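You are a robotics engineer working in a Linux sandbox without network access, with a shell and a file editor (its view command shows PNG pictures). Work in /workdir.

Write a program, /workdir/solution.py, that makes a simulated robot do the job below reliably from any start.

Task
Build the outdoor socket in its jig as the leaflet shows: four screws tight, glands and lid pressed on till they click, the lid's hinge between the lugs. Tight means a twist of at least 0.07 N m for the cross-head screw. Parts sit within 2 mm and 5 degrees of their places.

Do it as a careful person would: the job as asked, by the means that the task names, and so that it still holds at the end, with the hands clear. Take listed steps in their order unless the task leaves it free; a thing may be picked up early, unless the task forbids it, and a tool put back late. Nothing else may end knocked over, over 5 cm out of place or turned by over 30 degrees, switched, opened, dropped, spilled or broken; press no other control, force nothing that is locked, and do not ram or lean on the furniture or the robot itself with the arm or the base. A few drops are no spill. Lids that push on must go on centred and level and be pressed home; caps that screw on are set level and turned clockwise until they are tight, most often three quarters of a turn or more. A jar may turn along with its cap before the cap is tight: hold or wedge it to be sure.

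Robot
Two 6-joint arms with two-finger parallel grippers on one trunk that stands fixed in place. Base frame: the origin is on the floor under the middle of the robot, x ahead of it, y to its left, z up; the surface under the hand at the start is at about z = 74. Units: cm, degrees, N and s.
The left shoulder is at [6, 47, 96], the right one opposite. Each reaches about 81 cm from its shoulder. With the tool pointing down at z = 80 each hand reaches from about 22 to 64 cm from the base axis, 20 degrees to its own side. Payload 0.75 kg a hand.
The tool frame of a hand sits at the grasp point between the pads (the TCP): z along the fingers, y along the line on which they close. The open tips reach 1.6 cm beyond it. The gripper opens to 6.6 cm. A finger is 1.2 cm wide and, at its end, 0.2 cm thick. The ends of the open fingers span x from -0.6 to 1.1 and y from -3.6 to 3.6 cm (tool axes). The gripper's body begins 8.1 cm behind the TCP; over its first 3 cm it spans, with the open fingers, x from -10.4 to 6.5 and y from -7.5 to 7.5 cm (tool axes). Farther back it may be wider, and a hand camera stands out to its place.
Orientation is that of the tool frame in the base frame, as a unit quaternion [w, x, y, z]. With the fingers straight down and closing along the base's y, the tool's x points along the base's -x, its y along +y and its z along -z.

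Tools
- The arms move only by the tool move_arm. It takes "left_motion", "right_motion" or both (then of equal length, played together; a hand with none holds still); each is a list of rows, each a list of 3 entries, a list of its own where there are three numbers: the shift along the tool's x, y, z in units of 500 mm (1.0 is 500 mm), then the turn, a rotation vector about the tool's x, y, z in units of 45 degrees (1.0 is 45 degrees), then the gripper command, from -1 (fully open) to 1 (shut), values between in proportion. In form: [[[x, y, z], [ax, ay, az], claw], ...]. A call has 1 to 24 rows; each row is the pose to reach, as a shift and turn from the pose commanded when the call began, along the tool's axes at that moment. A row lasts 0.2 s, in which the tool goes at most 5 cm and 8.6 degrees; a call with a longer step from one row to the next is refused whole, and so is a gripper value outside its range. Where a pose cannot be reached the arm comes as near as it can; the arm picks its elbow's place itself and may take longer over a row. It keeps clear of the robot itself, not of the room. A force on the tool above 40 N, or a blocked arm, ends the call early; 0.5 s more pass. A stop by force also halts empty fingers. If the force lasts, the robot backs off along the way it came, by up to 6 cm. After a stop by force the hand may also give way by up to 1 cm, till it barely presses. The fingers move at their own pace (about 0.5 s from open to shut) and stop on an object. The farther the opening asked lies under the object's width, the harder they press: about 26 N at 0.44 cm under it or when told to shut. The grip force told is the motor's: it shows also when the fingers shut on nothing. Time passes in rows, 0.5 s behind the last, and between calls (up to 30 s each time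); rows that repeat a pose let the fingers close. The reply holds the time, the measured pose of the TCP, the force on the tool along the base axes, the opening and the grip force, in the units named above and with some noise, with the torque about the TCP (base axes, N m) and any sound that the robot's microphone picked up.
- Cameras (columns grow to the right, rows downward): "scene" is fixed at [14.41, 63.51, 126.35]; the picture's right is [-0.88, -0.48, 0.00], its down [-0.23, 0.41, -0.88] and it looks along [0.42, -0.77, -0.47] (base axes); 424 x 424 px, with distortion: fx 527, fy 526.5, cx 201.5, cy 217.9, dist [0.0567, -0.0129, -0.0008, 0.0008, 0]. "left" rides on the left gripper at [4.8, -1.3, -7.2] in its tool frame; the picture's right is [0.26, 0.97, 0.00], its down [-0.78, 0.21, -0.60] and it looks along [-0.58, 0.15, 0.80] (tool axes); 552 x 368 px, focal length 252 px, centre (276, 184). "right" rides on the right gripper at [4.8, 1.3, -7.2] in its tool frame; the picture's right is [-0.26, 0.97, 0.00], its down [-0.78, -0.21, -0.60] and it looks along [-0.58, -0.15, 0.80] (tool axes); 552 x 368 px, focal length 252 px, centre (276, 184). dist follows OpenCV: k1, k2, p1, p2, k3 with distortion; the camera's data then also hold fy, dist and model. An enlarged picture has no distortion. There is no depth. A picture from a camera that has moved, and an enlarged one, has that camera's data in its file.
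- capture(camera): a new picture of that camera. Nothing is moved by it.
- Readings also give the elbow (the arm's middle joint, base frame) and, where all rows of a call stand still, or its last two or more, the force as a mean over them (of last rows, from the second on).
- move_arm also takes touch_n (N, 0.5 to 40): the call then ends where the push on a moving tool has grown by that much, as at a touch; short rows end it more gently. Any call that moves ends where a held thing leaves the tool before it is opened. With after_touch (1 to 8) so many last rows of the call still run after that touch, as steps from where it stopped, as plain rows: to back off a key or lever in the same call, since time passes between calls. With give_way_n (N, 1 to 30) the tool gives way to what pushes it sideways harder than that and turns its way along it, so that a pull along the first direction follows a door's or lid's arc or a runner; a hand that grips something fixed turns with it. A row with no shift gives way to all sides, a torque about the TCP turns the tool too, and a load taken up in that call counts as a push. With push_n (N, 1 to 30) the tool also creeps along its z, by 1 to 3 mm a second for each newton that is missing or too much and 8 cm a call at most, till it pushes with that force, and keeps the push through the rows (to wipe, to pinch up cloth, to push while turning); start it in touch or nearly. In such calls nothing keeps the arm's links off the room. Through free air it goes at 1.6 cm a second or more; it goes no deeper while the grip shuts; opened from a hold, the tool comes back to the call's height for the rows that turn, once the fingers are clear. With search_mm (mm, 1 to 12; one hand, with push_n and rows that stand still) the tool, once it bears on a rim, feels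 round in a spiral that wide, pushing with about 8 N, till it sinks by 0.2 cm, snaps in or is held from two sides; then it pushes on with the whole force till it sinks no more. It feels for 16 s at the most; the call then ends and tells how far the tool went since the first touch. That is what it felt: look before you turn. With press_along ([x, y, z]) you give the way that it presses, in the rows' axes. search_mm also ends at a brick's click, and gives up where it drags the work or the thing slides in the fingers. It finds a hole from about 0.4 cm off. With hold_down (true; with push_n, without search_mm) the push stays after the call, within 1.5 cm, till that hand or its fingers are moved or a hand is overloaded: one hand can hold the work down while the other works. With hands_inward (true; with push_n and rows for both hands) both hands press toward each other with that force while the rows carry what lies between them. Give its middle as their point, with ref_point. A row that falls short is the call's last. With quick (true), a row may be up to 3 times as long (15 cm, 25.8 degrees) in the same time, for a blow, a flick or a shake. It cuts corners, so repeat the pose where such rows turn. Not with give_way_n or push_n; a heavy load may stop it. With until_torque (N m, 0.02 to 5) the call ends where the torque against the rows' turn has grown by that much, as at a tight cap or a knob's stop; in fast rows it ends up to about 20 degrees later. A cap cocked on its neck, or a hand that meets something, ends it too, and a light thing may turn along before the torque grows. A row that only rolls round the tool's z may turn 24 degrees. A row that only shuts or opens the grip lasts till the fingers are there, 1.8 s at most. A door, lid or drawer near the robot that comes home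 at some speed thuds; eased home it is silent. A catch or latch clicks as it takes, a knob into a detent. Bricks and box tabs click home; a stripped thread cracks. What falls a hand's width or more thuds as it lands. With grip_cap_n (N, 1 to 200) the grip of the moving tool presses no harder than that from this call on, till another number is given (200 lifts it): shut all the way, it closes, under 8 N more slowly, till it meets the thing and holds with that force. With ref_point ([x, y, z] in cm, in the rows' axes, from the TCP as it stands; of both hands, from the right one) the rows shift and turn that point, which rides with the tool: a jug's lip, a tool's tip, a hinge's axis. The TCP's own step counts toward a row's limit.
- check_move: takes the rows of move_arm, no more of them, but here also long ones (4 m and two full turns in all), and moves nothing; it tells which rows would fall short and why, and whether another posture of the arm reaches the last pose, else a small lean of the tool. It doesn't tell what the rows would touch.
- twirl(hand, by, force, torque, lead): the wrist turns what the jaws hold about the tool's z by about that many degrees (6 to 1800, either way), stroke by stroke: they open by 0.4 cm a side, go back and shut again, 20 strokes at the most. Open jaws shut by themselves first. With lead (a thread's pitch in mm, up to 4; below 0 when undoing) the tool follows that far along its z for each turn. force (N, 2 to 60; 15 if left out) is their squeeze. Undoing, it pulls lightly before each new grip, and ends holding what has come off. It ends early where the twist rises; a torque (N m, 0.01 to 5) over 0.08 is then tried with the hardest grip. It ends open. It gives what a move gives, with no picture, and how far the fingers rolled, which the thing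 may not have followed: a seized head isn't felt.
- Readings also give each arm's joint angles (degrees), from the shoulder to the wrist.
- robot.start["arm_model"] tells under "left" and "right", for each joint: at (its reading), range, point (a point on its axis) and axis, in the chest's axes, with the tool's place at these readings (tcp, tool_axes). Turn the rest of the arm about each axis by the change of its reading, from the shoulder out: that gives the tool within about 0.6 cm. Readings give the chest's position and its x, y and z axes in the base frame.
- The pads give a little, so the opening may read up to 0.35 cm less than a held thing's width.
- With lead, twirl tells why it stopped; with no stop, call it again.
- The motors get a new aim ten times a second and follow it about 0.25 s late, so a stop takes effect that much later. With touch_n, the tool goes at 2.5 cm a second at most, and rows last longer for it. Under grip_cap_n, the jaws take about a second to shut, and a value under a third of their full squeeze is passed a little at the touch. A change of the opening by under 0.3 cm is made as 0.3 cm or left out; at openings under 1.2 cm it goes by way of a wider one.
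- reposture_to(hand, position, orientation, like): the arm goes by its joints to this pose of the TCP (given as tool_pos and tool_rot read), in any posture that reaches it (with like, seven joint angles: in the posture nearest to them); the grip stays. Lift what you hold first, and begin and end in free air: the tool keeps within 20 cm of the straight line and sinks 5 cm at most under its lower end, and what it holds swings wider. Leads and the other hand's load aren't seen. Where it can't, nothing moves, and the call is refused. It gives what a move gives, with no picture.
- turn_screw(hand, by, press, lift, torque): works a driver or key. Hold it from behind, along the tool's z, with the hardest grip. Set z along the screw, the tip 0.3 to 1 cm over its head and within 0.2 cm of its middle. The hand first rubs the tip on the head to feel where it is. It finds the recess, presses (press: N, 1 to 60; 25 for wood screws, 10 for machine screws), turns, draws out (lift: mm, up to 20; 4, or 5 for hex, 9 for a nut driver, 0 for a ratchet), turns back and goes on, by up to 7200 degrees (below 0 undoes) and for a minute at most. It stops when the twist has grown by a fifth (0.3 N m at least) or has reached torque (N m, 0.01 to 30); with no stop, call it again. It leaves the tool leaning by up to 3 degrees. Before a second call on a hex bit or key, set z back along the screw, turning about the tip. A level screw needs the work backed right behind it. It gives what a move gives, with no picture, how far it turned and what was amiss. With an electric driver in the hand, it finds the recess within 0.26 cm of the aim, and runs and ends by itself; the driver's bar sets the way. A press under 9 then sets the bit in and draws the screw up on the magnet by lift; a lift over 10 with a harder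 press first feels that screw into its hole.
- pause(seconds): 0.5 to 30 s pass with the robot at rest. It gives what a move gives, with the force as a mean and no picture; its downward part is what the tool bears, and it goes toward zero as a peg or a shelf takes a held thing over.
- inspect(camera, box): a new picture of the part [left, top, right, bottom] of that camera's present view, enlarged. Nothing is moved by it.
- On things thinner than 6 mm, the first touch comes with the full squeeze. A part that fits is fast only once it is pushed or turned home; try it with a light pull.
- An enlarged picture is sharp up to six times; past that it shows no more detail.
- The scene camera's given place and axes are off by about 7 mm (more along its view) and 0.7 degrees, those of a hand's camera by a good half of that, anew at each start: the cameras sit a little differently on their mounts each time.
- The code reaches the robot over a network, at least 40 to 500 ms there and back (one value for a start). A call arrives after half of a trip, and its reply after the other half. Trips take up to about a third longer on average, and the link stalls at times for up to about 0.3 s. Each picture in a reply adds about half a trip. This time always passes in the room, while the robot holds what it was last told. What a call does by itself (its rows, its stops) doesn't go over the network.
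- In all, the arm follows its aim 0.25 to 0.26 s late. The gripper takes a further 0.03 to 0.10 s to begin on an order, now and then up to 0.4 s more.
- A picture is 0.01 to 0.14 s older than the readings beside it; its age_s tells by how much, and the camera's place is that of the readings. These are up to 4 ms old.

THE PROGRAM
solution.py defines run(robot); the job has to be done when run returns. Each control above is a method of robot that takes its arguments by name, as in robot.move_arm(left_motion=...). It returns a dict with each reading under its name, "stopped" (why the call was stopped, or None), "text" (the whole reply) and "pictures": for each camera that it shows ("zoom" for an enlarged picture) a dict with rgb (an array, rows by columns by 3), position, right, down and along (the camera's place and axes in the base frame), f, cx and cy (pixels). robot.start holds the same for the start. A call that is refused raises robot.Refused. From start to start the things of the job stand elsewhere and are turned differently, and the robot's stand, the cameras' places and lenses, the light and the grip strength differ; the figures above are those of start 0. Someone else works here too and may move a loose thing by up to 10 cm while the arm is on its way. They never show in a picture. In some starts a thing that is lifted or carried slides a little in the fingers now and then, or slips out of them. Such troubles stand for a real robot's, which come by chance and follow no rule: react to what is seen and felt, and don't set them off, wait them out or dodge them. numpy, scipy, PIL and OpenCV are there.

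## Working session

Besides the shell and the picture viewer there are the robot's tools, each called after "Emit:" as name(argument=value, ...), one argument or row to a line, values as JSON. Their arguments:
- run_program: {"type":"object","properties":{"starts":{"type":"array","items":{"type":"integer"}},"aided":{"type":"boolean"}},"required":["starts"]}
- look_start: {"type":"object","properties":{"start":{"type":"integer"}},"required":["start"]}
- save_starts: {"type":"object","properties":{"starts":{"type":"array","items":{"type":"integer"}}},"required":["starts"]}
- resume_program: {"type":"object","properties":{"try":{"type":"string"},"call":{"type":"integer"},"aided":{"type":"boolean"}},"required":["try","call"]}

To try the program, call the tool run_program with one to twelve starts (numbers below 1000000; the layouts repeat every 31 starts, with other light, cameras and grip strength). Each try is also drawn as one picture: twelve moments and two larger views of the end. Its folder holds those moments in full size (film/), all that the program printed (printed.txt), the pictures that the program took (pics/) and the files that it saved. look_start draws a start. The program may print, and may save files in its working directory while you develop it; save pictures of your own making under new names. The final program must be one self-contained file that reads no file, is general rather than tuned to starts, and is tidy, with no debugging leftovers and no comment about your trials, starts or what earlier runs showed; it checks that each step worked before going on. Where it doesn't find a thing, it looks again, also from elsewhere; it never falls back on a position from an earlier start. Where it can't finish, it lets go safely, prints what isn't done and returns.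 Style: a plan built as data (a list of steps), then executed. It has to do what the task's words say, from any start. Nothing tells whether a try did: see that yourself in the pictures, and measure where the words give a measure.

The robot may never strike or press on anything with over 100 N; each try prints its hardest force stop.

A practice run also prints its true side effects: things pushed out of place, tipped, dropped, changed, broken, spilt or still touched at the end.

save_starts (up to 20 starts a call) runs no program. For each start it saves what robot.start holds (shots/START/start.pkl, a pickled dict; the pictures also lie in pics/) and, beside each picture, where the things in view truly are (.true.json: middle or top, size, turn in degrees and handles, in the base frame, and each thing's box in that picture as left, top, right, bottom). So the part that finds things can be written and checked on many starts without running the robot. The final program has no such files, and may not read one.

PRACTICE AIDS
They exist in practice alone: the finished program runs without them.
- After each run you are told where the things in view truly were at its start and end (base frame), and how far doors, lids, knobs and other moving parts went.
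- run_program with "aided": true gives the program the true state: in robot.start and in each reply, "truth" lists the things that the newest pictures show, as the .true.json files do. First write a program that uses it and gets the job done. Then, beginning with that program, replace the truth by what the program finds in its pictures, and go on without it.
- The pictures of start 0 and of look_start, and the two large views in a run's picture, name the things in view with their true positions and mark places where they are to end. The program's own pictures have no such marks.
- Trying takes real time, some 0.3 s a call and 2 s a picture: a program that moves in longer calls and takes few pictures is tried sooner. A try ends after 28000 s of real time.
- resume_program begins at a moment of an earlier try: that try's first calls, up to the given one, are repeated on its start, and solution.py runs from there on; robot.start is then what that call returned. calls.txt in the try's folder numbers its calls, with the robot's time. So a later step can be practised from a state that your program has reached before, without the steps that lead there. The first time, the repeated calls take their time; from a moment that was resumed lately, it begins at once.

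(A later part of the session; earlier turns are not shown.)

```bash
cd /workdir; cat src/30_vision.py src/40_parts.py
```

```text
# ---------------------------------------------------------------- vision

class Picture:
    """One picture, with the camera's pose as the robot reads it."""

    def __init__(self, data):
        self.rgb = data['rgb']
        self.f, self.centre = float(data['f']), np.array([data['cx'], data['cy']], float) - 0.5
        axes = np.c_[data['right'], data['down'], data['along']]
        self.T = pose(data['position'], Rotation.from_matrix(axes).as_matrix())
        self.size = np.array(self.rgb.shape[1::-1])
        self.smooth = cv2.GaussianBlur(self.rgb.astype(np.float32), (0, 0), 0.8)

    def pixels(self, points):
        """Pixels of points that are given in the camera's frame."""
        return points[..., :2] / np.maximum(points[..., 2:], 0.1) * self.f + self.centre

    def rays(self, pixels):
        d = (np.asarray(pixels, float) - self.centre) / self.f
        return np.concatenate([d, np.ones_like(d[..., :1])], -1)

    def holds(self, pixels, margin=3):
        return np.all((pixels >= margin) & (pixels < self.size - 1 - margin), -1)

    def colours(self, pixels):
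        pixels = pixels.astype(np.float32)
        return cv2.remap(self.smooth, pixels[..., 0], pixels[..., 1], cv2.INTER_LINEAR,
                         borderMode=cv2.BORDER_REPLICATE)


def cast(scene, rays):
    """Depth, material and number of the shape that each ray of the camera meets."""
    depth = np.full(len(rays), np.inf)
    material = np.full(len(rays), MATERIAL['wood'])
    owner = np.full(len(rays), -1)
    for i, (shape, T) in enumerate(scene):
        back = inv(T)
        d, m = shape.cast(back[:3, 3], rays @ back[:3, :3].T)
        near = d < depth
        depth[near], material[near], owner[near] = d[near], m[near], i
    return depth, material, owner


def along_edges(pic, T, a, b, spacing):
    """Evenly spaced points on the segments a-b, and the segment that each lies on."""
    length = norm(pic.pixels(apply(T, a)) - pic.pixels(apply(T, b)), axis=1)
    length = np.minimum(length, 1500) * (np.minimum(apply(T, a)[:, 2], apply(T, b)[:, 2]) > 1)
    ends = np.cumsum(length)
    s = np.arange(spacing / 2, ends[-1] if len(ends) else 0, spacing)
    i = np.searchsorted(ends, s)
    return b[i] + (a[i] - b[i]) * ((ends[i] - s) / length[i])[:, None], i


class Outline:
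    """The edges that a shape at pose T (camera frame) shows among other shapes."""

    def __init__(self, pic, shape, T, others=(), spacing=4.0):
        eye = inv(T)[:3, 3]
        rows = []
        for piece in shape.solids + shape.marks:
            a, b, out, extra = piece.edges(eye)
            if len(a):
                sunk = extra[:, None] * piece.up if isinstance(piece, Mark) else np.zeros_like(a)
                kind = np.full(len(a), 2) if isinstance(piece, Mark) else extra
                rows.append(np.c_[a, b, out, sunk, kind, np.full(len(a), piece.material)])
        rows = np.vstack(rows)
        top, i = along_edges(pic, T, rows[:, 0:3], rows[:, 3:6], spacing)
        seen = pic.holds(pic.pixels(apply(T, top)))
        top, rows = top[seen], rows[i[seen]]
        self.P, self.D = top - rows[:, 9:12], unit(rows[:, 3:6] - rows[:, 0:3])
        kind, material = rows[:, 12].astype(int), rows[:, 13].astype(int)
        u, n = self.project(pic, T)
        outward = pic.pixels(apply(T, self.P + 0.01 * rows[:, 6:9])) - u
        self.D[np.sum(outward * n, 1) < 0] *= -1
        n = self.project(pic, T)[1]
        C = apply(T, top)
        u, z, count = pic.pixels(C), C[:, 2], len(C)
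        scene = [(shape, T)] + list(others)
        depth, met, owner = cast(scene, pic.rays(np.vstack([u - 1.2 * n, u + 1.2 * n])))
        d_in, d_out, m_in, m_out = depth[:count], depth[count:], met[:count], met[count:]
        slack = 0.03 + 5 * z / pic.f
        grazed = (owner[:count] == 0) & (kind == 0) & (m_in == material)
        free = np.minimum(d_in + 3 * grazed, d_out) > z - slack
        own = (d_in < z + 6 * slack) & (owner[:count] == 0)
        m_in = np.where(kind == 2, material, m_in)
        differs = (m_in != m_out) | (kind == 2)
        mine = (m_in <= m_out) | (kind == 2)
        self.look = np.where(mine[:, None], LOOK[m_in], -LOOK[m_out]) * differs[:, None]
        keep = free & ((kind == 2) | own & (differs | (kind == 1) | (d_out > z + 0.25 + slack)))
        dark = (MATERIAL['black'], MATERIAL['slate'])
        keep &= ~(np.isin(m_in, dark) & np.isin(m_out, dark) & (kind != 2))
        keep &= ~((kind == 1) & (m_in != material))
        if others:
            wide = cast(others, pic.rays(np.vstack([u - 5 * n, u + 5 * n])))[0].reshape(2, -1)
            keep &= wide.min(0) > z - 0.6
        self.P, self.D, self.look = self.P[keep], self.D[keep], self.look[keep]
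        self.signed = self.look.any(1)

    def project(self, pic, T):
        """Pixels of the points, and the edges' outward normals there."""
        u = pic.pixels(apply(T, self.P))
        t = unit(pic.pixels(apply(T, self.P + 0.01 * self.D)) - u)
        return u, np.c_[t[:, 1], -t[:, 0]]

    def slopes(self, pic, T, pivot):
        """How far each point moves along its normal per cm and per degree about the pivot."""
        u, n = self.project(pic, T)
        C = apply(T, self.P)
        g = np.c_[n, -np.sum(n * C[:, :2], 1) / C[:, 2]] * (pic.f / C[:, 2:])
        g = g @ T[:3, :3]
        return np.c_[g, np.radians(np.cross(self.P - pivot, g))]

    def search(self, pic, T, reach):
        """Edges of the picture across each point: their offsets and how well they suit."""
        u, n = self.project(pic, T)
        s = np.arange(-reach - 3, reach + 4)
        t = np.c_[-n[:, 1], n[:, 0]]
        line = u[:, None] + s[:, None] * n[:, None]
        c = sum(pic.colours(line + k * t[:, None]) for k in (-1.5, 0, 1.5)) / 3
        step = np.log(c[:, :-4] + 10) - np.log(c[:, 4:] + 10)
        slope = c[:, 1:-3] - c[:, 3:-1]
        plain = np.where(self.signed[:, None], 0.25, 0.6) * norm(step, axis=2) / 1.7
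        suits = np.einsum('nsk,nk->ns', step, self.look)
        suits = np.where(self.signed[:, None], np.maximum(suits, plain * 0.6), plain)
        g = norm(slope, axis=2)
        left, mid, right = g[:, :-2], g[:, 1:-1], g[:, 2:]
        peak = (mid >= left) & (mid > right)
        offset = s[3:-3] + np.where(peak, 0.5 * (left - right) / np.minimum(left - 2 * mid + right, -1e-6), 0)
        suits = suits[:, 1:-1] ** 2
        return u, n, offset, peak * suits / (suits + 0.15 ** 2) * pic.holds(line[:, 3:-3], 1)


class Fit:
    """A pose in the camera's frame, with the share of the outline that the picture bears out."""

    def __init__(self, T, score=0.0, count=0, info=None):
        self.T, self.score, self.count, self.shown = T, score, count, 1.0
        self.info = np.zeros((6, 6)) if info is None else info


def spread(across, up, tilt, yaw):
    """Prior weights for a pose that is known to so many cm and degrees in its own axes."""
    return np.diag(1 / np.array([across, across, up, tilt, tilt, yaw], float) ** 2)


def refine(pic, shape, T, others=(), prior=None, mean=None, widths=(5, 2.5, 1.2, 0.8), spacing=4.0):
    """Moves a pose till the shape's outline lies on the picture's edges."""
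    prior = spread(1, 1, 5, 8) if prior is None else prior
    mean = T if mean is None else mean
    fit = Fit(T)
    for width in widths:
        outline = Outline(pic, shape, T, others, spacing)
        if len(outline.P) < 8:
            return Fit(T)
        for _ in range(2):
            _, _, offset, weight = outline.search(pic, T, int(2.5 * width + 2))
            J = outline.slopes(pic, T, np.zeros(3))
            away, d = untwist(inv(mean) @ T), np.zeros(6)
            for _ in range(6):
                near = weight * np.exp(-0.5 * ((offset - (J @ d)[:, None]) / width) ** 2)
                total = near.sum(1)
                w = total / (total + 0.25) / (0.6 + width) ** 2
                aim = np.sum(near * offset, 1) / np.maximum(total, 1e-9)
                info = (J.T * w) @ J
                d = np.linalg.solve(info + prior, (J.T * w) @ aim - prior @ away)
            T = T @ twist(d)
        share = np.where(outline.signed, 1.0, 0.3)
        fit = Fit(T, float(np.minimum(near.max(1) * 1.3, 1) @ share / share.sum()), len(J), info)
    return fit


def sweep(pic, shape, guesses, reach, others=(), grain=2.0, keep=1):
    """Slides each guessed pose across the picture by up to `reach` pixels; gives the best ones.

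    The picture is shrunk by `grain` for this.
    """
    small = cv2.resize(pic.smooth, None, fx=1 / grain, fy=1 / grain, interpolation=cv2.INTER_AREA)
    small = cv2.GaussianBlur(np.log(small + 10), (0, 0), 0.8)
    gx, gy = (cv2.Sobel(small, cv2.CV_32F, *d) / 3 for d in ((1, 0), (0, 1)))
    k = int(np.ceil(reach / grain))
    maps, found = {}, []

    def response(look, sector):
        if (look, sector) not in maps:
            a = sector * np.pi / 8
            g = -(gx * np.cos(a) + gy * np.sin(a)), gx * np.sin(a) - gy * np.cos(a)
            across, along = (v @ np.float32(look) if any(look) else norm(v, axis=2) * 0.35 for v in g)
            v = np.maximum(across - 0.8 * np.abs(along), 0) ** 2
            maps[look, sector] = np.pad(v / (v + 0.12 ** 2), k + 1)
        return maps[look, sector]

    for T in guesses:
        outline = Outline(pic, shape, T, others, 3.0 * grain)
        if len(outline.P) < 8:
            continue
        u, n = outline.project(pic, T)
        u = np.clip((u + 0.5) / grain, 0, np.array(small.shape[1::-1]) - 1).astype(int) + 1
        sectors = np.round(np.arctan2(n[:, 1], n[:, 0]) * 8 / np.pi).astype(int) % 16
        share = np.where(outline.signed, 1.0, 0.3)
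        total = np.zeros((2 * k + 1, 2 * k + 1), np.float32)
        for (i, j), look, sector, w in zip(u, outline.look.tolist(), sectors, share):
            total += w * response(tuple(look), sector)[j:j + 2 * k + 1, i:i + 2 * k + 1]
        j, i = np.unravel_index(total.argmax(), total.shape)
        centre = apply(T, shape.centre)
        ray = pic.rays(pic.pixels(centre) + np.array([i - k, j - k]) * grain)
        found.append(Fit(pose(R=swing(centre, ray)) @ T, float(total[j, i] / (share.sum() + 5))))
    return sorted(found, key=lambda f: -f.score)[:keep]


# ---------------------------------------------------------------- the things

HOLE = 2.29          # the screw holes lie this far off both axes
BOX_HEIGHT = 5.0
GLAND_HEIGHT = 2.5   # of the gland holes' middle in the box
PLATE = 76.0         # height of the jig's plate


def make_jig():
    inner, outer, leg, top = 3.04, 3.79, 1.89, 5.53
    solids = [Solid(bevelled(6.1, 6.1, TABLE - PLATE, 0, 0.15), 'slate', 1)]
    section = [(inner, 0), (outer, 0), (outer, top), (inner + 0.25, top), (inner, top - 0.6)]
    for sx, sy in CORNERS:
        bolt = lathe([(0.455, 0), (0.37, 0.09), (0.14, 0.15)], 16, (sx * 5.08, sy * 5.08))
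        wall = np.array([(a, b, z) for a, z in section for b in (leg, a)])
        solids += [Solid(bolt, 'bright', 1), Solid(wall * (sx, sy, 1), 'steel'),
                   Solid(wall[:, [1, 0, 2]] * (sx, sy, 1), 'steel')]
    return Shape(solids)


def make_box():
    inner, outline = 2.705, rounded(3, 3, 0.55)
    solids, marks, mouth = [Solid(prism(outline, 0, 0.3), 'white', 1)], [], []
    wall = np.vstack([outline[outline[:, 0] >= np.abs(outline[:, 1]) - 1e-6], [(inner, inner), (inner, -inner)]])
    arc = ring(0.44, 16, (HOLE, HOLE))[12:7:-1]
    boss = np.vstack([[(inner, HOLE - 0.44)], arc, [(HOLE - 0.44, inner)]])
    for k in range(4):
        F = turned(Z * 90 * k)
        solids.append(Solid(apply(F, prism(wall, 0, BOX_HEIGHT)), 'white', 1))
        solids.append(Solid(apply(F, prism(np.vstack([boss, [(inner, inner)]]), 0, BOX_HEIGHT)), 'white', 0))
        marks.append(Mark(ring(0.2, 16, (HOLE, HOLE)), BOX_HEIGHT, 'hole', F))
        mouth.append(boss @ F[:2, :2].T)
    marks.append(Mark(np.vstack(mouth), BOX_HEIGHT, 'hole'))
    for side in (-1, 1):
        F = pose(Z * GLAND_HEIGHT, rot(X * 90 * side))
        marks += [Mark(ring(0.95, 24), 3, 'plain', F), Mark(ring(0.95, 24), -inner, 'plain', F)]
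    return Shape(solids, marks)


def make_strip():
    marks = [Mark(ring(0.25, 16, (1.11 * i, 0.41 * j)), 1.4, 'hole') for i in (-1, 0, 1) for j in (-1, 1)]
    marks += [Mark(ring(0.22, 16, (1.11 * i, 0)), 0.8, 'hole', pose(Z * 0.56, rot(X * 90 * j)))
              for i in (-1, 0, 1) for j in (-1, 1)]
    return Shape([Solid(bevelled(1.7, 0.8, 0, 1.4, 0.12), 'white', 1)], marks)


def make_gasket():
    holes = [ring(2.6, 48)] + [ring(0.287, 16, (HOLE * sx, HOLE * sy)) for sx, sy in CORNERS]
    return Shape([Solid(prism(rounded(3, 3, 0.59), 0, 0.2), 'black', 1)],
                 [Mark(h, 0.2, 'black', depth=0.2, inside=False) for h in holes])


def make_insert():
    """Its origin lies on the underside of the flange."""
    solids = [Solid(prism(rounded(3, 3, 0.6), 0, 0.4), 'blue'), Solid(lathe([(2.31, 0.4), (2.31, 1.11)], 48), 'blue'),
              Solid(lathe([(2.0, -2.9), (2.0, 0)], 12), 'black', 0)]
    solids += [Solid(bevelled(0.4, 0.16, 0.3, 1.5, 0.1, (2.8, 1.2 * s)), 'blue', 1) for s in (-1, 1)]
    return Shape(solids, [Mark(ring(0.227, 16, (HOLE * sx, HOLE * sy)), 0.4, 'blue', inside=False) for sx, sy in CORNERS])


def make_lid():
    return Shape([Solid(lathe([(2.65, 0), (2.65, 0.8), (2.605, 0.905), (2.5, 0.95)], 48), 'blue', 1),
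                  Solid(bevelled(0.42, 0.91, 0.37, 1.15, 0.12, (2.72, 0)), 'blue', 1),
                  Solid(bevelled(0.6, 0.87, 0.3, 0.74, 0.05, (-2.58, 0)), 'blue', 1)])


def make_gland():
    """Its origin lies on its shoulder; the thread points down."""
    return Shape([Solid(lathe([(0.9, -0.9), (0.9, 0)], 24), 'white', 1),
                  Solid(lathe([(1.13, 0), (1.13, 0.9), (0.95, 1.25), (0.6, 1.4)], 24), 'white', 1)],
                 [Mark(ring(0.28, 16), 1.4, 'hole')])


def make_screw():
    """Its origin lies on top of its head."""
    return Shape([Solid(lathe([(0.45, -0.3), (0.45, -0.08), (0.38, 0)], 24), 'bright', 1),
                  Solid(lathe([(0.2, -2.0), (0.2, -0.3)], 12), 'bright', 0)])


def make_driver():
    """Its origin is the tip of its bit."""
    solids = [Solid(bevelled(2.08, 2.1, 11.37, 22, 0.75), 'blue', 1),
              Solid(lathe([(0.7, 8.6), (1.37, 9.68), (1.37, 11.4)], 24), 'black', 1),
              Solid(prism(rounded(1.53, 0.37, 0, (-1.53, 0)), 10.2, 11.0), 'red', 1),
              Solid(lathe([(0.05, 0), (0.3, 0.8), (0.3, 8.6)], 12), 'steel', 0)]
    return Shape(solids, [Mark(rounded(1.5, 3.09), 2.1, 'black', pose(Z * 15.9, rot(X * 90 * s))) for s in (-1, 1)])


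def make_block():
    """The tool block with the hand driver in it, about the hole for the electric one."""
    return Shape([Solid(prism(rounded(3.5, 9.5, 0, (0, -4.2)), -7, 0), 'wood', 1),
                  Solid(lathe([(0.9, 2.2), (1.6, 9), (1.2, 12.6)], 16, (0, -8.35)), 'yellow', 1)],
                 [Mark(ring(0.55, 24), 0, 'hole')])


@functools.lru_cache(maxsize=8)
def make_fingers(opening):
    """The fingers in the tool's frame.  Only their straight front part gives an outline."""
    solids = []
    for s in (-1, 1):
        def section(back):
            return [(x, s * (opening / 2 + y), 1.6 - back) for x in (-0.11 - 0.36 * back, 0.86 + 0.205 * back)
                    for y in (0.1 * back, 0.23 + 0.432 * back)]
        root = [(x, s * (opening / 2 + y), z) for x, z in ((-2.7, -4.3), (2.9, -3.7), (2.9, -4.8), (2.1, -6.8), (-2.1, -6.8))
                for y in (0.6, 2.7)]
        solids += [Solid(section(0) + section(3.6), 'black', 1), Solid(section(3.5) + root, 'black', 0)]
    return Shape(solids)


JIG, BOX, STRIP, GASKET, INSERT, LID = make_jig(), make_box(), make_strip(), make_gasket(), make_insert(), make_lid()
GLAND, SCREW, DRIVER, BLOCK = make_gland(), make_screw(), make_driver(), make_block()
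STAND = Shape([Solid(prism(rounded(4.5, 8.5), -1.3, 0), 'brown', 1)])
REST = Shape([Solid(prism(rounded(4, 2), -1.3, 0), 'wood', 0)])
```

```bash
cd /workdir; cat src/50_arm.py src/60_cell.py
```

```text
# ---------------------------------------------------------------- the arms

class Trouble(Exception):
    """A step did not go as it should."""


class Slipped(Trouble):
    """What the hand held has left it."""


OPEN = 6.6
TIP = np.array([0.375, 0, 1.6])          # between the fingers' ends, in the tool's frame
TOOL_AXES = np.array([[0.0, 0, 1], [0, 1, 0], [-1, 0, 0]])
# Joints: heading, upper arm's pitch, elbow's bend, forearm's roll, wrist's pitch, wrist's roll.
JOINT_LOW = np.array([-170, -175, 12, -175, -100, -175.0])
JOINT_HIGH = np.array([170, -11, 140, 175, 121, 175.0])
FRICTION = np.array([0.35, 0.72, 0.5, 0.15, 0.2, 0.25])      # half of each joint's dead band
SAG = np.array([0, 0.65, -0.25, 0, 0.35, 0])                 # where each rests, from its aim
STIFFNESS = np.array([125.0, 440, 390, 100, 200, 60])        # N cm per degree


def about(axis, angle):
    c, s = math.cos(math.radians(angle)), math.sin(math.radians(angle))
    return np.array([[[1, 0, 0], [0, c, -s], [0, s, c]], [[c, 0, s], [0, 1, 0], [-s, 0, c]],
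                     [[c, -s, 0], [s, c, 0], [0, 0, 1]]][axis])


class Arm:
    """One arm, steered by its joints so that their friction and softness can be made up for.

    The hand truly lies a little off the pose that the motors read: `shift` and `tilt` hold the
    difference, as last seen through its camera.
    """

    def __init__(self, robot, side):
        self.robot, self.side = robot, side
        self.sign = 1 if side == 'right' else -1
        model = robot.start['arm_model'][side]
        points = np.array(model['point'])
        self.shoulder = points[1] + robot.start['chest position']
        self.upper, self.fore = norm(points[3] - points[1]), norm(points[5] - points[3])
        self.hand = norm(model['tcp'] - points[5])
        self.shift, self.tilt = np.zeros(3), np.eye(3)
        self.lens = self.mount = self.camera = None
        self.held = self.grip = None
        self.heard = ''
        self.read(robot.start)
        self.aim, self.claw = self.q.copy(), -1.0
        self.sag, self.way = SAG.copy(), np.zeros(6)

    # ---- kinematics

    def read(self, reply):
        w, x, y, z = reply[self.side + '_tool_rot']
        self.reading = pose(reply[self.side + '_tool_pos'], Rotation.from_quat([x, y, z, w]).as_matrix())
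        wrist = np.array(reply[self.side + '_joint angles'][4:]) * (self.sign, 1, self.sign)
        self.q = min(self.postures(self.reading), key=lambda q: np.abs(wrap(q[3:] - wrist)).sum())
        self.width = reply[self.side + '_grip_width']
        self.force = np.array(reply.get(self.side + '_mean force', reply[self.side + '_wrist_force']))

    def true(self, reading):
        return pose(reading[:3, 3] + self.shift, self.tilt @ reading[:3, :3])

    @property
    def T(self):
        return self.true(self.reading)

    def links(self, q):
        """The tool's pose as it would be read, and a point on each joint's axis with the axis."""
        base = about(2, q[0])
        elbow = self.shoulder + base @ about(1, q[1])[:, 0] * self.upper
        fore = base @ about(1, q[1] + q[2])
        wrist = elbow + fore[:, 0] * self.fore
        rolled = fore @ about(0, q[3])
        hand = rolled @ about(1, q[4]) @ about(0, q[5])
        points = np.array([self.shoulder, self.shoulder, elbow, wrist, wrist, wrist])
        axes = np.array([Z, base[:, 1], base[:, 1], fore[:, 0], rolled[:, 1], hand[:, 0]])
        return pose(wrist + hand[:, 0] * self.hand, hand @ TOOL_AXES), points, axes

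    def tool(self, q):
        return self.true(self.links(q)[0])

    def postures(self, reading):
        """The two sets of joint angles that give a reading, whether the joints allow them or not."""
        x, y, z = reading[:3, 3] - reading[:3, 2] * self.hand - self.shoulder
        c = (x * x + y * y + z * z - self.upper ** 2 - self.fore ** 2) / (2 * self.upper * self.fore)
        bend = math.acos(min(max(c, -1), 1))
        pitch = -math.atan2(z, math.hypot(x, y)) - math.atan2(
            self.fore * math.sin(bend), self.upper + self.fore * math.cos(bend))
        arm = [math.degrees(a) for a in (math.atan2(y, x), pitch, bend)]
        W = (about(2, arm[0]) @ about(1, arm[1] + arm[2])).T @ reading[:3, :3] @ TOOL_AXES.T
        a, b, c = np.degrees([math.atan2(W[1, 0], -W[2, 0]), math.acos(min(max(W[0, 0], -1), 1)),
                              math.atan2(W[0, 1], W[0, 2])])
        return np.array([arm + [a, b, c], arm + [wrap(a + 180), -b, wrap(c + 180)]])

    def solve(self, T, near=None, spare=0.0):
        """Joint angles for a tool pose, the wrist as near to `near` as may be; None if there are none."""
        near = self.q if near is None else near
        both = self.postures(pose(T[:3, 3] - self.shift, self.tilt.T @ T[:3, :3]))
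        spare = spare * np.array([1, 1, 2, 2, 1, 2])
        both = both[np.all((both > JOINT_LOW + spare) & (both < JOINT_HIGH - spare), 1)]
        return min(both, key=lambda q: np.abs(q - near)[3:] @ (1, 1, 0.3), default=None)

    def line(self, T, step=1.0, q=None):
        """Joint angles along the straight way to a pose."""
        path = [self.q if q is None else q]
        start = self.tool(path[0])
        d = untwist(inv(start) @ T)
        count = int(np.ceil(max(norm(d[:3]) / step, norm(d[3:]) / (3 * step), 1e-3)))
        for k in range(1, count + 1):
            path.append(self.solve(start @ twist(d * k / count), path[-1]))
            if path[-1] is None or np.abs(path[-1] - path[-2]).max() > 40:
                raise Trouble('the %s arm cannot go straight to where it should' % self.side)
        return path[1:]

    def give(self, q, force, point):
        """How far the joints yield to a force that the tool exerts at a point of its frame."""
        T, points, axes = self.links(q)
        return np.sum(axes * np.cross(apply(T, point) - points, force), 1) / STIFFNESS

    def off(self, T, point=TIP):
        """From where a point of the tool would be at pose T to where it is."""
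        return apply(self.T, point) - apply(T, point)

    # ---- moves

    def rows(self, aims):
        start = inv(self.links(self.aim)[0])
        steps = [untwist(start @ self.links(q)[0]) for q in aims]
        return {self.side + '_motion': [[(d[:3] / 50).tolist(), (d[3:] / 45).tolist(), float(self.claw)]
                                        for d in steps]}

    def allowed(self, aims):
        """Whether the robot lets the arm through these joint angles."""
        return 'short' not in self.robot.check_move(**self.rows(aims))['text']

    def send(self, aims, rest=1, **options):
        """Has the motors run through these joint angles.  Tells why they stopped early, if so."""
        path = [self.aim]
        for q in aims:
            for pieces in itertools.count(1):
                piece = [path[-1] + (q - path[-1]) * k / pieces for k in range(pieces + 1)]
                tools = [self.links(p)[0] for p in piece]
                steps = np.array([untwist(inv(a) @ b) for a, b in zip(tools, tools[1:])])
                if norm(steps[:, :3], axis=1).max() < 4.5 and norm(steps[:, 3:], axis=1).max() < 8:
                    break
            path += piece[1:]
        path = path[1:] + path[-1:] * rest
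        for part in np.array_split(path, (len(path) + 23) // 24):
            reply = self.robot.move_arm(**self.rows(part), **options)
            self.read(reply)
            self.aim = part[-1].copy()
            self.heard += reply['text']
            if reply['stopped']:
                self.aim = self.q.copy()
                return reply['stopped']
            if 'out of reach' in reply['text']:
                self.reset()
                raise Trouble('the %s arm fell short of a pose' % self.side)
        return None

    def reset(self):
        """Makes the pose that is commanded the one that is read."""
        x, y, z, w = Rotation.from_matrix(self.reading[:3, :3]).as_quat()
        self.aim = self.q.copy()
        self.read(self.robot.reposture_to(hand=self.side, position=self.reading[:3, 3].tolist(),
                                          orientation=[w, x, y, z]))

    def follow(self, path, learn=0.6, rest=1, **options):
        """Runs the joints along a path, each aimed ahead by its friction and its sag."""
        start, last, aims = self.q, self.q, []
        way = np.where(np.abs(path[-1] - start) > 0.05, np.sign(path[-1] - start), 0)
        for k, q in enumerate(path):
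            moving = np.abs(q - last) > 0.25
            way = np.where(moving, np.sign(q - last), way)
            last = np.where(moving, q, last)
            aims += [p + way * FRICTION - self.sag for p in ([start, q] if k == 0 else [q])]
        stopped = self.send(aims, rest, **options)
        if not stopped:
            moved = np.abs(np.array(path) - start).max(0) > 0.3
            self.sag += learn * np.clip(self.q - path[-1], -1.5, 1.5) * moved
        self.way = way
        return stopped

    def go(self, T, step=1.0, **options):
        return self.follow(self.line(T, step), **options)

    def settle(self, T, way=-Z, point=TIP, within=0.08, tries=5):
        """Comes to rest at T with every joint last turned as it will turn when going on along `way`."""
        q = self.line(T)[-1]
        back = self.line(pose(-way * 0.7) @ T, q=q)[-1] - q
        back = np.where(back < 0, -1, 1) * np.maximum(np.abs(back), 0.4)
        for _ in range(tries):
            lead = self.line(self.tool(q + back))
            stopped = self.follow(lead + [q + back * k for k in (1, 0.65, 0.35, 0.15, 0)], learn=0.7, rest=2)
            if stopped:
                raise Trouble('the %s arm was stopped: %s' % (self.side, stopped))
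            off = self.off(T, point)
            if norm(off - way * (off @ way) * 0.6) < within:
                break

    def push(self, forces, point=TIP, T=None, rest=3):
        """Exerts these forces in turn at a point of the tool, which stays at T or where it is."""
        q = self.q if T is None else self.line(T)[-1]
        loads = [self.give(q, force, point) for force in forces]
        return self.send([q - self.sag + d + np.clip(2 * d, -0.7 * FRICTION, 0.7 * FRICTION) for d in loads], rest)

    def jaws(self, opening, squeeze=200):
        """Sets the opening; 0 shuts the fingers with at most that force."""
        self.claw = float(np.clip(1 - 2 * opening / OPEN, -1, 1))
        for _ in range(4):
            before = self.width
            self.send([self.aim], rest=4, grip_cap_n=squeeze)
            if abs(self.width - opening) < 0.15 or abs(self.width - before) < 0.05:
                break

# ---------------------------------------------------------------- the bench

class Thing:
    """Something on the bench.  `height` is that of its origin where it is first found."""

    def __init__(self, name, shape, height, colour=None, period=360):
        self.name, self.shape, self.height = name, shape, height
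        self.colour, self.period = colour, period
        self.radius = norm(shape.points - shape.centre, axis=1).max()
        self.T = None
        self.fixed = False
        spots = np.vstack([np.linspace(s.a, s.b, 9).reshape(-1, 3) for s in shape.solids])
        self.spots = spots[np.unique((spots / min(1.5, self.radius / 2)).round(), axis=0, return_index=True)[1]]

    @property
    def middle(self):
        return apply(self.T, self.shape.centre)


def hand_cloud(opening, sign):
    """Balls (x, y, z, radius) that cover the gripper, in the tool's frame."""
    balls = []
    for back in (0, 0.5, 1, 1.6, 2.3, 3, 3.8, 4.7, 5.8, 7):
        xs = np.linspace(max(-0.11 - 0.36 * back, -2.8), 0.86 + 0.205 * back + 0.8 * (back > 4), 3)
        balls += [(x, s * (opening / 2 + y), 1.6 - back, 0.02 + 0.02 * back) for x in xs for s in (-1, 1)
                  for y in (min(0.1 * back, 0.6), min(0.23 + 0.432 * back, 2.7))]
    balls += [(x, y, z, 0.7) for x in (-2.1, 2.9) for y in np.linspace(-7.6, 7.6, 9) for z in (-6.8, -9.2)]
    balls += [(x, y, z, 0.8) for x, z in ((-6, -8.4), (-8.2, -8.2), (-10.4, -8.2), (-11.3, -10.5), (-10, -13.4), (-7, -13.4))
              for y in (-2.4, 0, 2.4)]
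    balls += [(-1, 0, z, 4.2) for z in (-11.5, -14.5, -17.5, -20)] + [(5, 1.3 * sign, -7.7, 2.0)]
    return np.array(balls)


class Bench:
    """The two arms among the things, and how they get about without touching any."""

    def __init__(self, robot):
        self.robot = robot
        self.left, self.right = self.arms = Arm(robot, 'left'), Arm(robot, 'right')
        self.jig = Thing('jig', JIG, PLATE, 'dark', 90)
        self.stand = Thing('stand', STAND, TABLE + 1.3, 'brown', 180)
        self.driver = Thing('electric driver', DRIVER, TABLE + 0.6, 'blue')
        self.box = Thing('box', BOX, TABLE, 'white', 180)
        self.insert = Thing('insert', INSERT, TABLE + 2.9, 'blue')
        self.lid = Thing('lid', LID, TABLE, 'blue')
        self.gasket = Thing('gasket', GASKET, TABLE + 1.3, 'dark', 90)
        self.strip = Thing('terminal strip', STRIP, TABLE, 'white', 180)
        self.glands = [Thing(side + ' gland', GLAND, TABLE + 1.3, 'white', 0) for side in ('right', 'left')]
        self.screws = [Thing('screw %d' % (k + 1), SCREW, TABLE + 2.2, None, 0) for k in range(4)]
        self.block = Thing('tool block', BLOCK, TABLE + 7)
        self.rest = Thing('gasket rest', REST, TABLE + 1.3)
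        self.things = [self.jig, self.stand, self.driver, self.box, self.insert, self.lid, self.gasket, self.strip,
                       *self.glands, *self.screws, self.block, self.rest]

    def other(self, arm):
        return self.left if arm is self.right else self.right

    def placed(self):
        """The things that are known to lie somewhere."""
        return [t for t in self.things if t.T is not None and all(t is not arm.held for arm in self.arms)]

    @staticmethod
    def balls(arm, q, opening, carried=True):
        T = arm.tool(q)
        elbow, wrist = arm.links(q)[1][2:4] + arm.shift
        cloud = hand_cloud(opening, arm.sign) if not isinstance(opening, np.ndarray) else opening
        parts = [np.c_[apply(T, cloud[:, :3]), cloud[:, 3]], np.c_[np.linspace(wrist, elbow, 7)[1:], np.full(6, 4.5)]]
        if carried and arm.held:
            parts.append(np.c_[apply(T @ arm.grip, arm.held.spots), np.full(len(arm.held.spots), 0.3)])
        return np.vstack(parts)

    @staticmethod
    def room(balls, obstacles):
        """The least gap between the balls and the table, the back of the bench or an obstacle."""
        P, r = balls[:, :3], balls[:, 3]
        gap = min((P[:, 2] - TABLE - r).min(), (BACK + 0.3 * (P[:, 2] - TABLE) - P[:, 0] - r).min(), 5.0)
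        for thing, T in obstacles:
            near = norm(P - apply(T, thing.shape.centre), axis=1) < thing.radius + r + max(gap, 0)
            if near.any():
                gap = min(gap, (thing.shape.distance(apply(inv(T), P[near])) - r[near]).min())
        return gap

    def clear(self, arm, path, margin):
        """Whether the arm keeps its distance from everything along a path; less of it at both ends."""
        obstacles = [(t, t.T) for t in self.placed()]
        other = self.other(arm)
        theirs = cKDTree(self.balls(other, other.q, other.width)[:, :3])
        cloud = hand_cloud(arm.width, arm.sign)

        def gap(q):
            balls = self.balls(arm, q, cloud)
            return min(self.room(balls, obstacles), (theirs.query(balls[:, :3])[0] - balls[:, 3]).min() - 6)

        ends = [(q, gap(q)) for q in (path[0], path[-1])]
        for q in path[1:-1:3] + path[2:-1:3] + path[3:-1:3]:
            if gap(q) < min([margin] + [g - 0.25 + 0.08 * np.abs(q - end).max() for end, g in ends]):
                return False
        return True

    def routes(self, arm, goal):
        """Ways to a posture, the plainest first: each is a list of postures to pass."""
        def raised(q, up, back):
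            T = arm.tool(q)
            inward = unit((arm.shoulder - T[:3, 3]) * (1, 1, 0))
            return arm.solve(pose(Z * up + inward * back - T[:3, 2] * 2 * (back > 0)) @ T, q)

        yield [goal]
        lifts = [(3, 0), (6, 0), (4, 4), (10, 4), (3, 10), (16, 8), (10, 14), (22, 14)]
        for a, b in sorted(itertools.product(range(len(lifts)), repeat=2), key=sum):
            yield [raised(arm.q, *lifts[a]), raised(goal, *lifts[b]), goal]
        draw = np.random.default_rng(0)
        for _ in range(250):
            first, last = (raised(q, *lifts[draw.integers(len(lifts))]) for q in (arm.q, goal))
            if first is not None and last is not None:
                via = (first + last) / 2 + draw.normal(size=6) * (15, 15, 15, 35, 25, 35) - (0, 18, 0, 0, 0, 0)
                yield [first, np.clip(via, JOINT_LOW + 5, JOINT_HIGH - 5), last, goal]

    def travel(self, arm, T, margin=2.0):
        """Takes the hand to a pose through free air."""
        goal = arm.solve(T) if T.ndim == 2 else T
        if goal is None:
            raise Trouble('the %s arm does not reach where it should' % arm.side)
        other = self.other(arm)
        if norm(other.T[:3, 3] - arm.tool(goal)[:3, 3]) < 32 and not other.held:
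            self.park(other)
        refusals = 0
        for route in self.routes(arm, goal):
            if any(q is None for q in route):
                continue
            path = [arm.q]
            for q in route:
                count = int(np.abs((q - path[-1]) * (1, 1, 0.7, 0.4, 0.4, 0.3)).max() / 1.6) + 1
                path += list(np.linspace(path[-1], q, count + 1)[1:])
            if not self.clear(arm, path, margin):
                continue
            if not arm.allowed(path[:0:-len(path) // 20 - 1][::-1]):
                refusals += 1
                if refusals > 8:
                    break
                continue
            stopped = arm.follow(path[1:2] + path[2:-3:2] + path[max(len(path) - 3, 2):], rest=2)
            if stopped:
                raise Trouble('the %s arm was stopped on its way: %s' % (arm.side, stopped))
            return
        raise Trouble('there is no free way for the %s arm' % arm.side)

    def park(self, arm):
        T = pose((28, -30 * arm.sign, 106), pointing(20 * arm.sign, 5))
        if norm(arm.off(T)) > 4:
            self.travel(arm, T)
```

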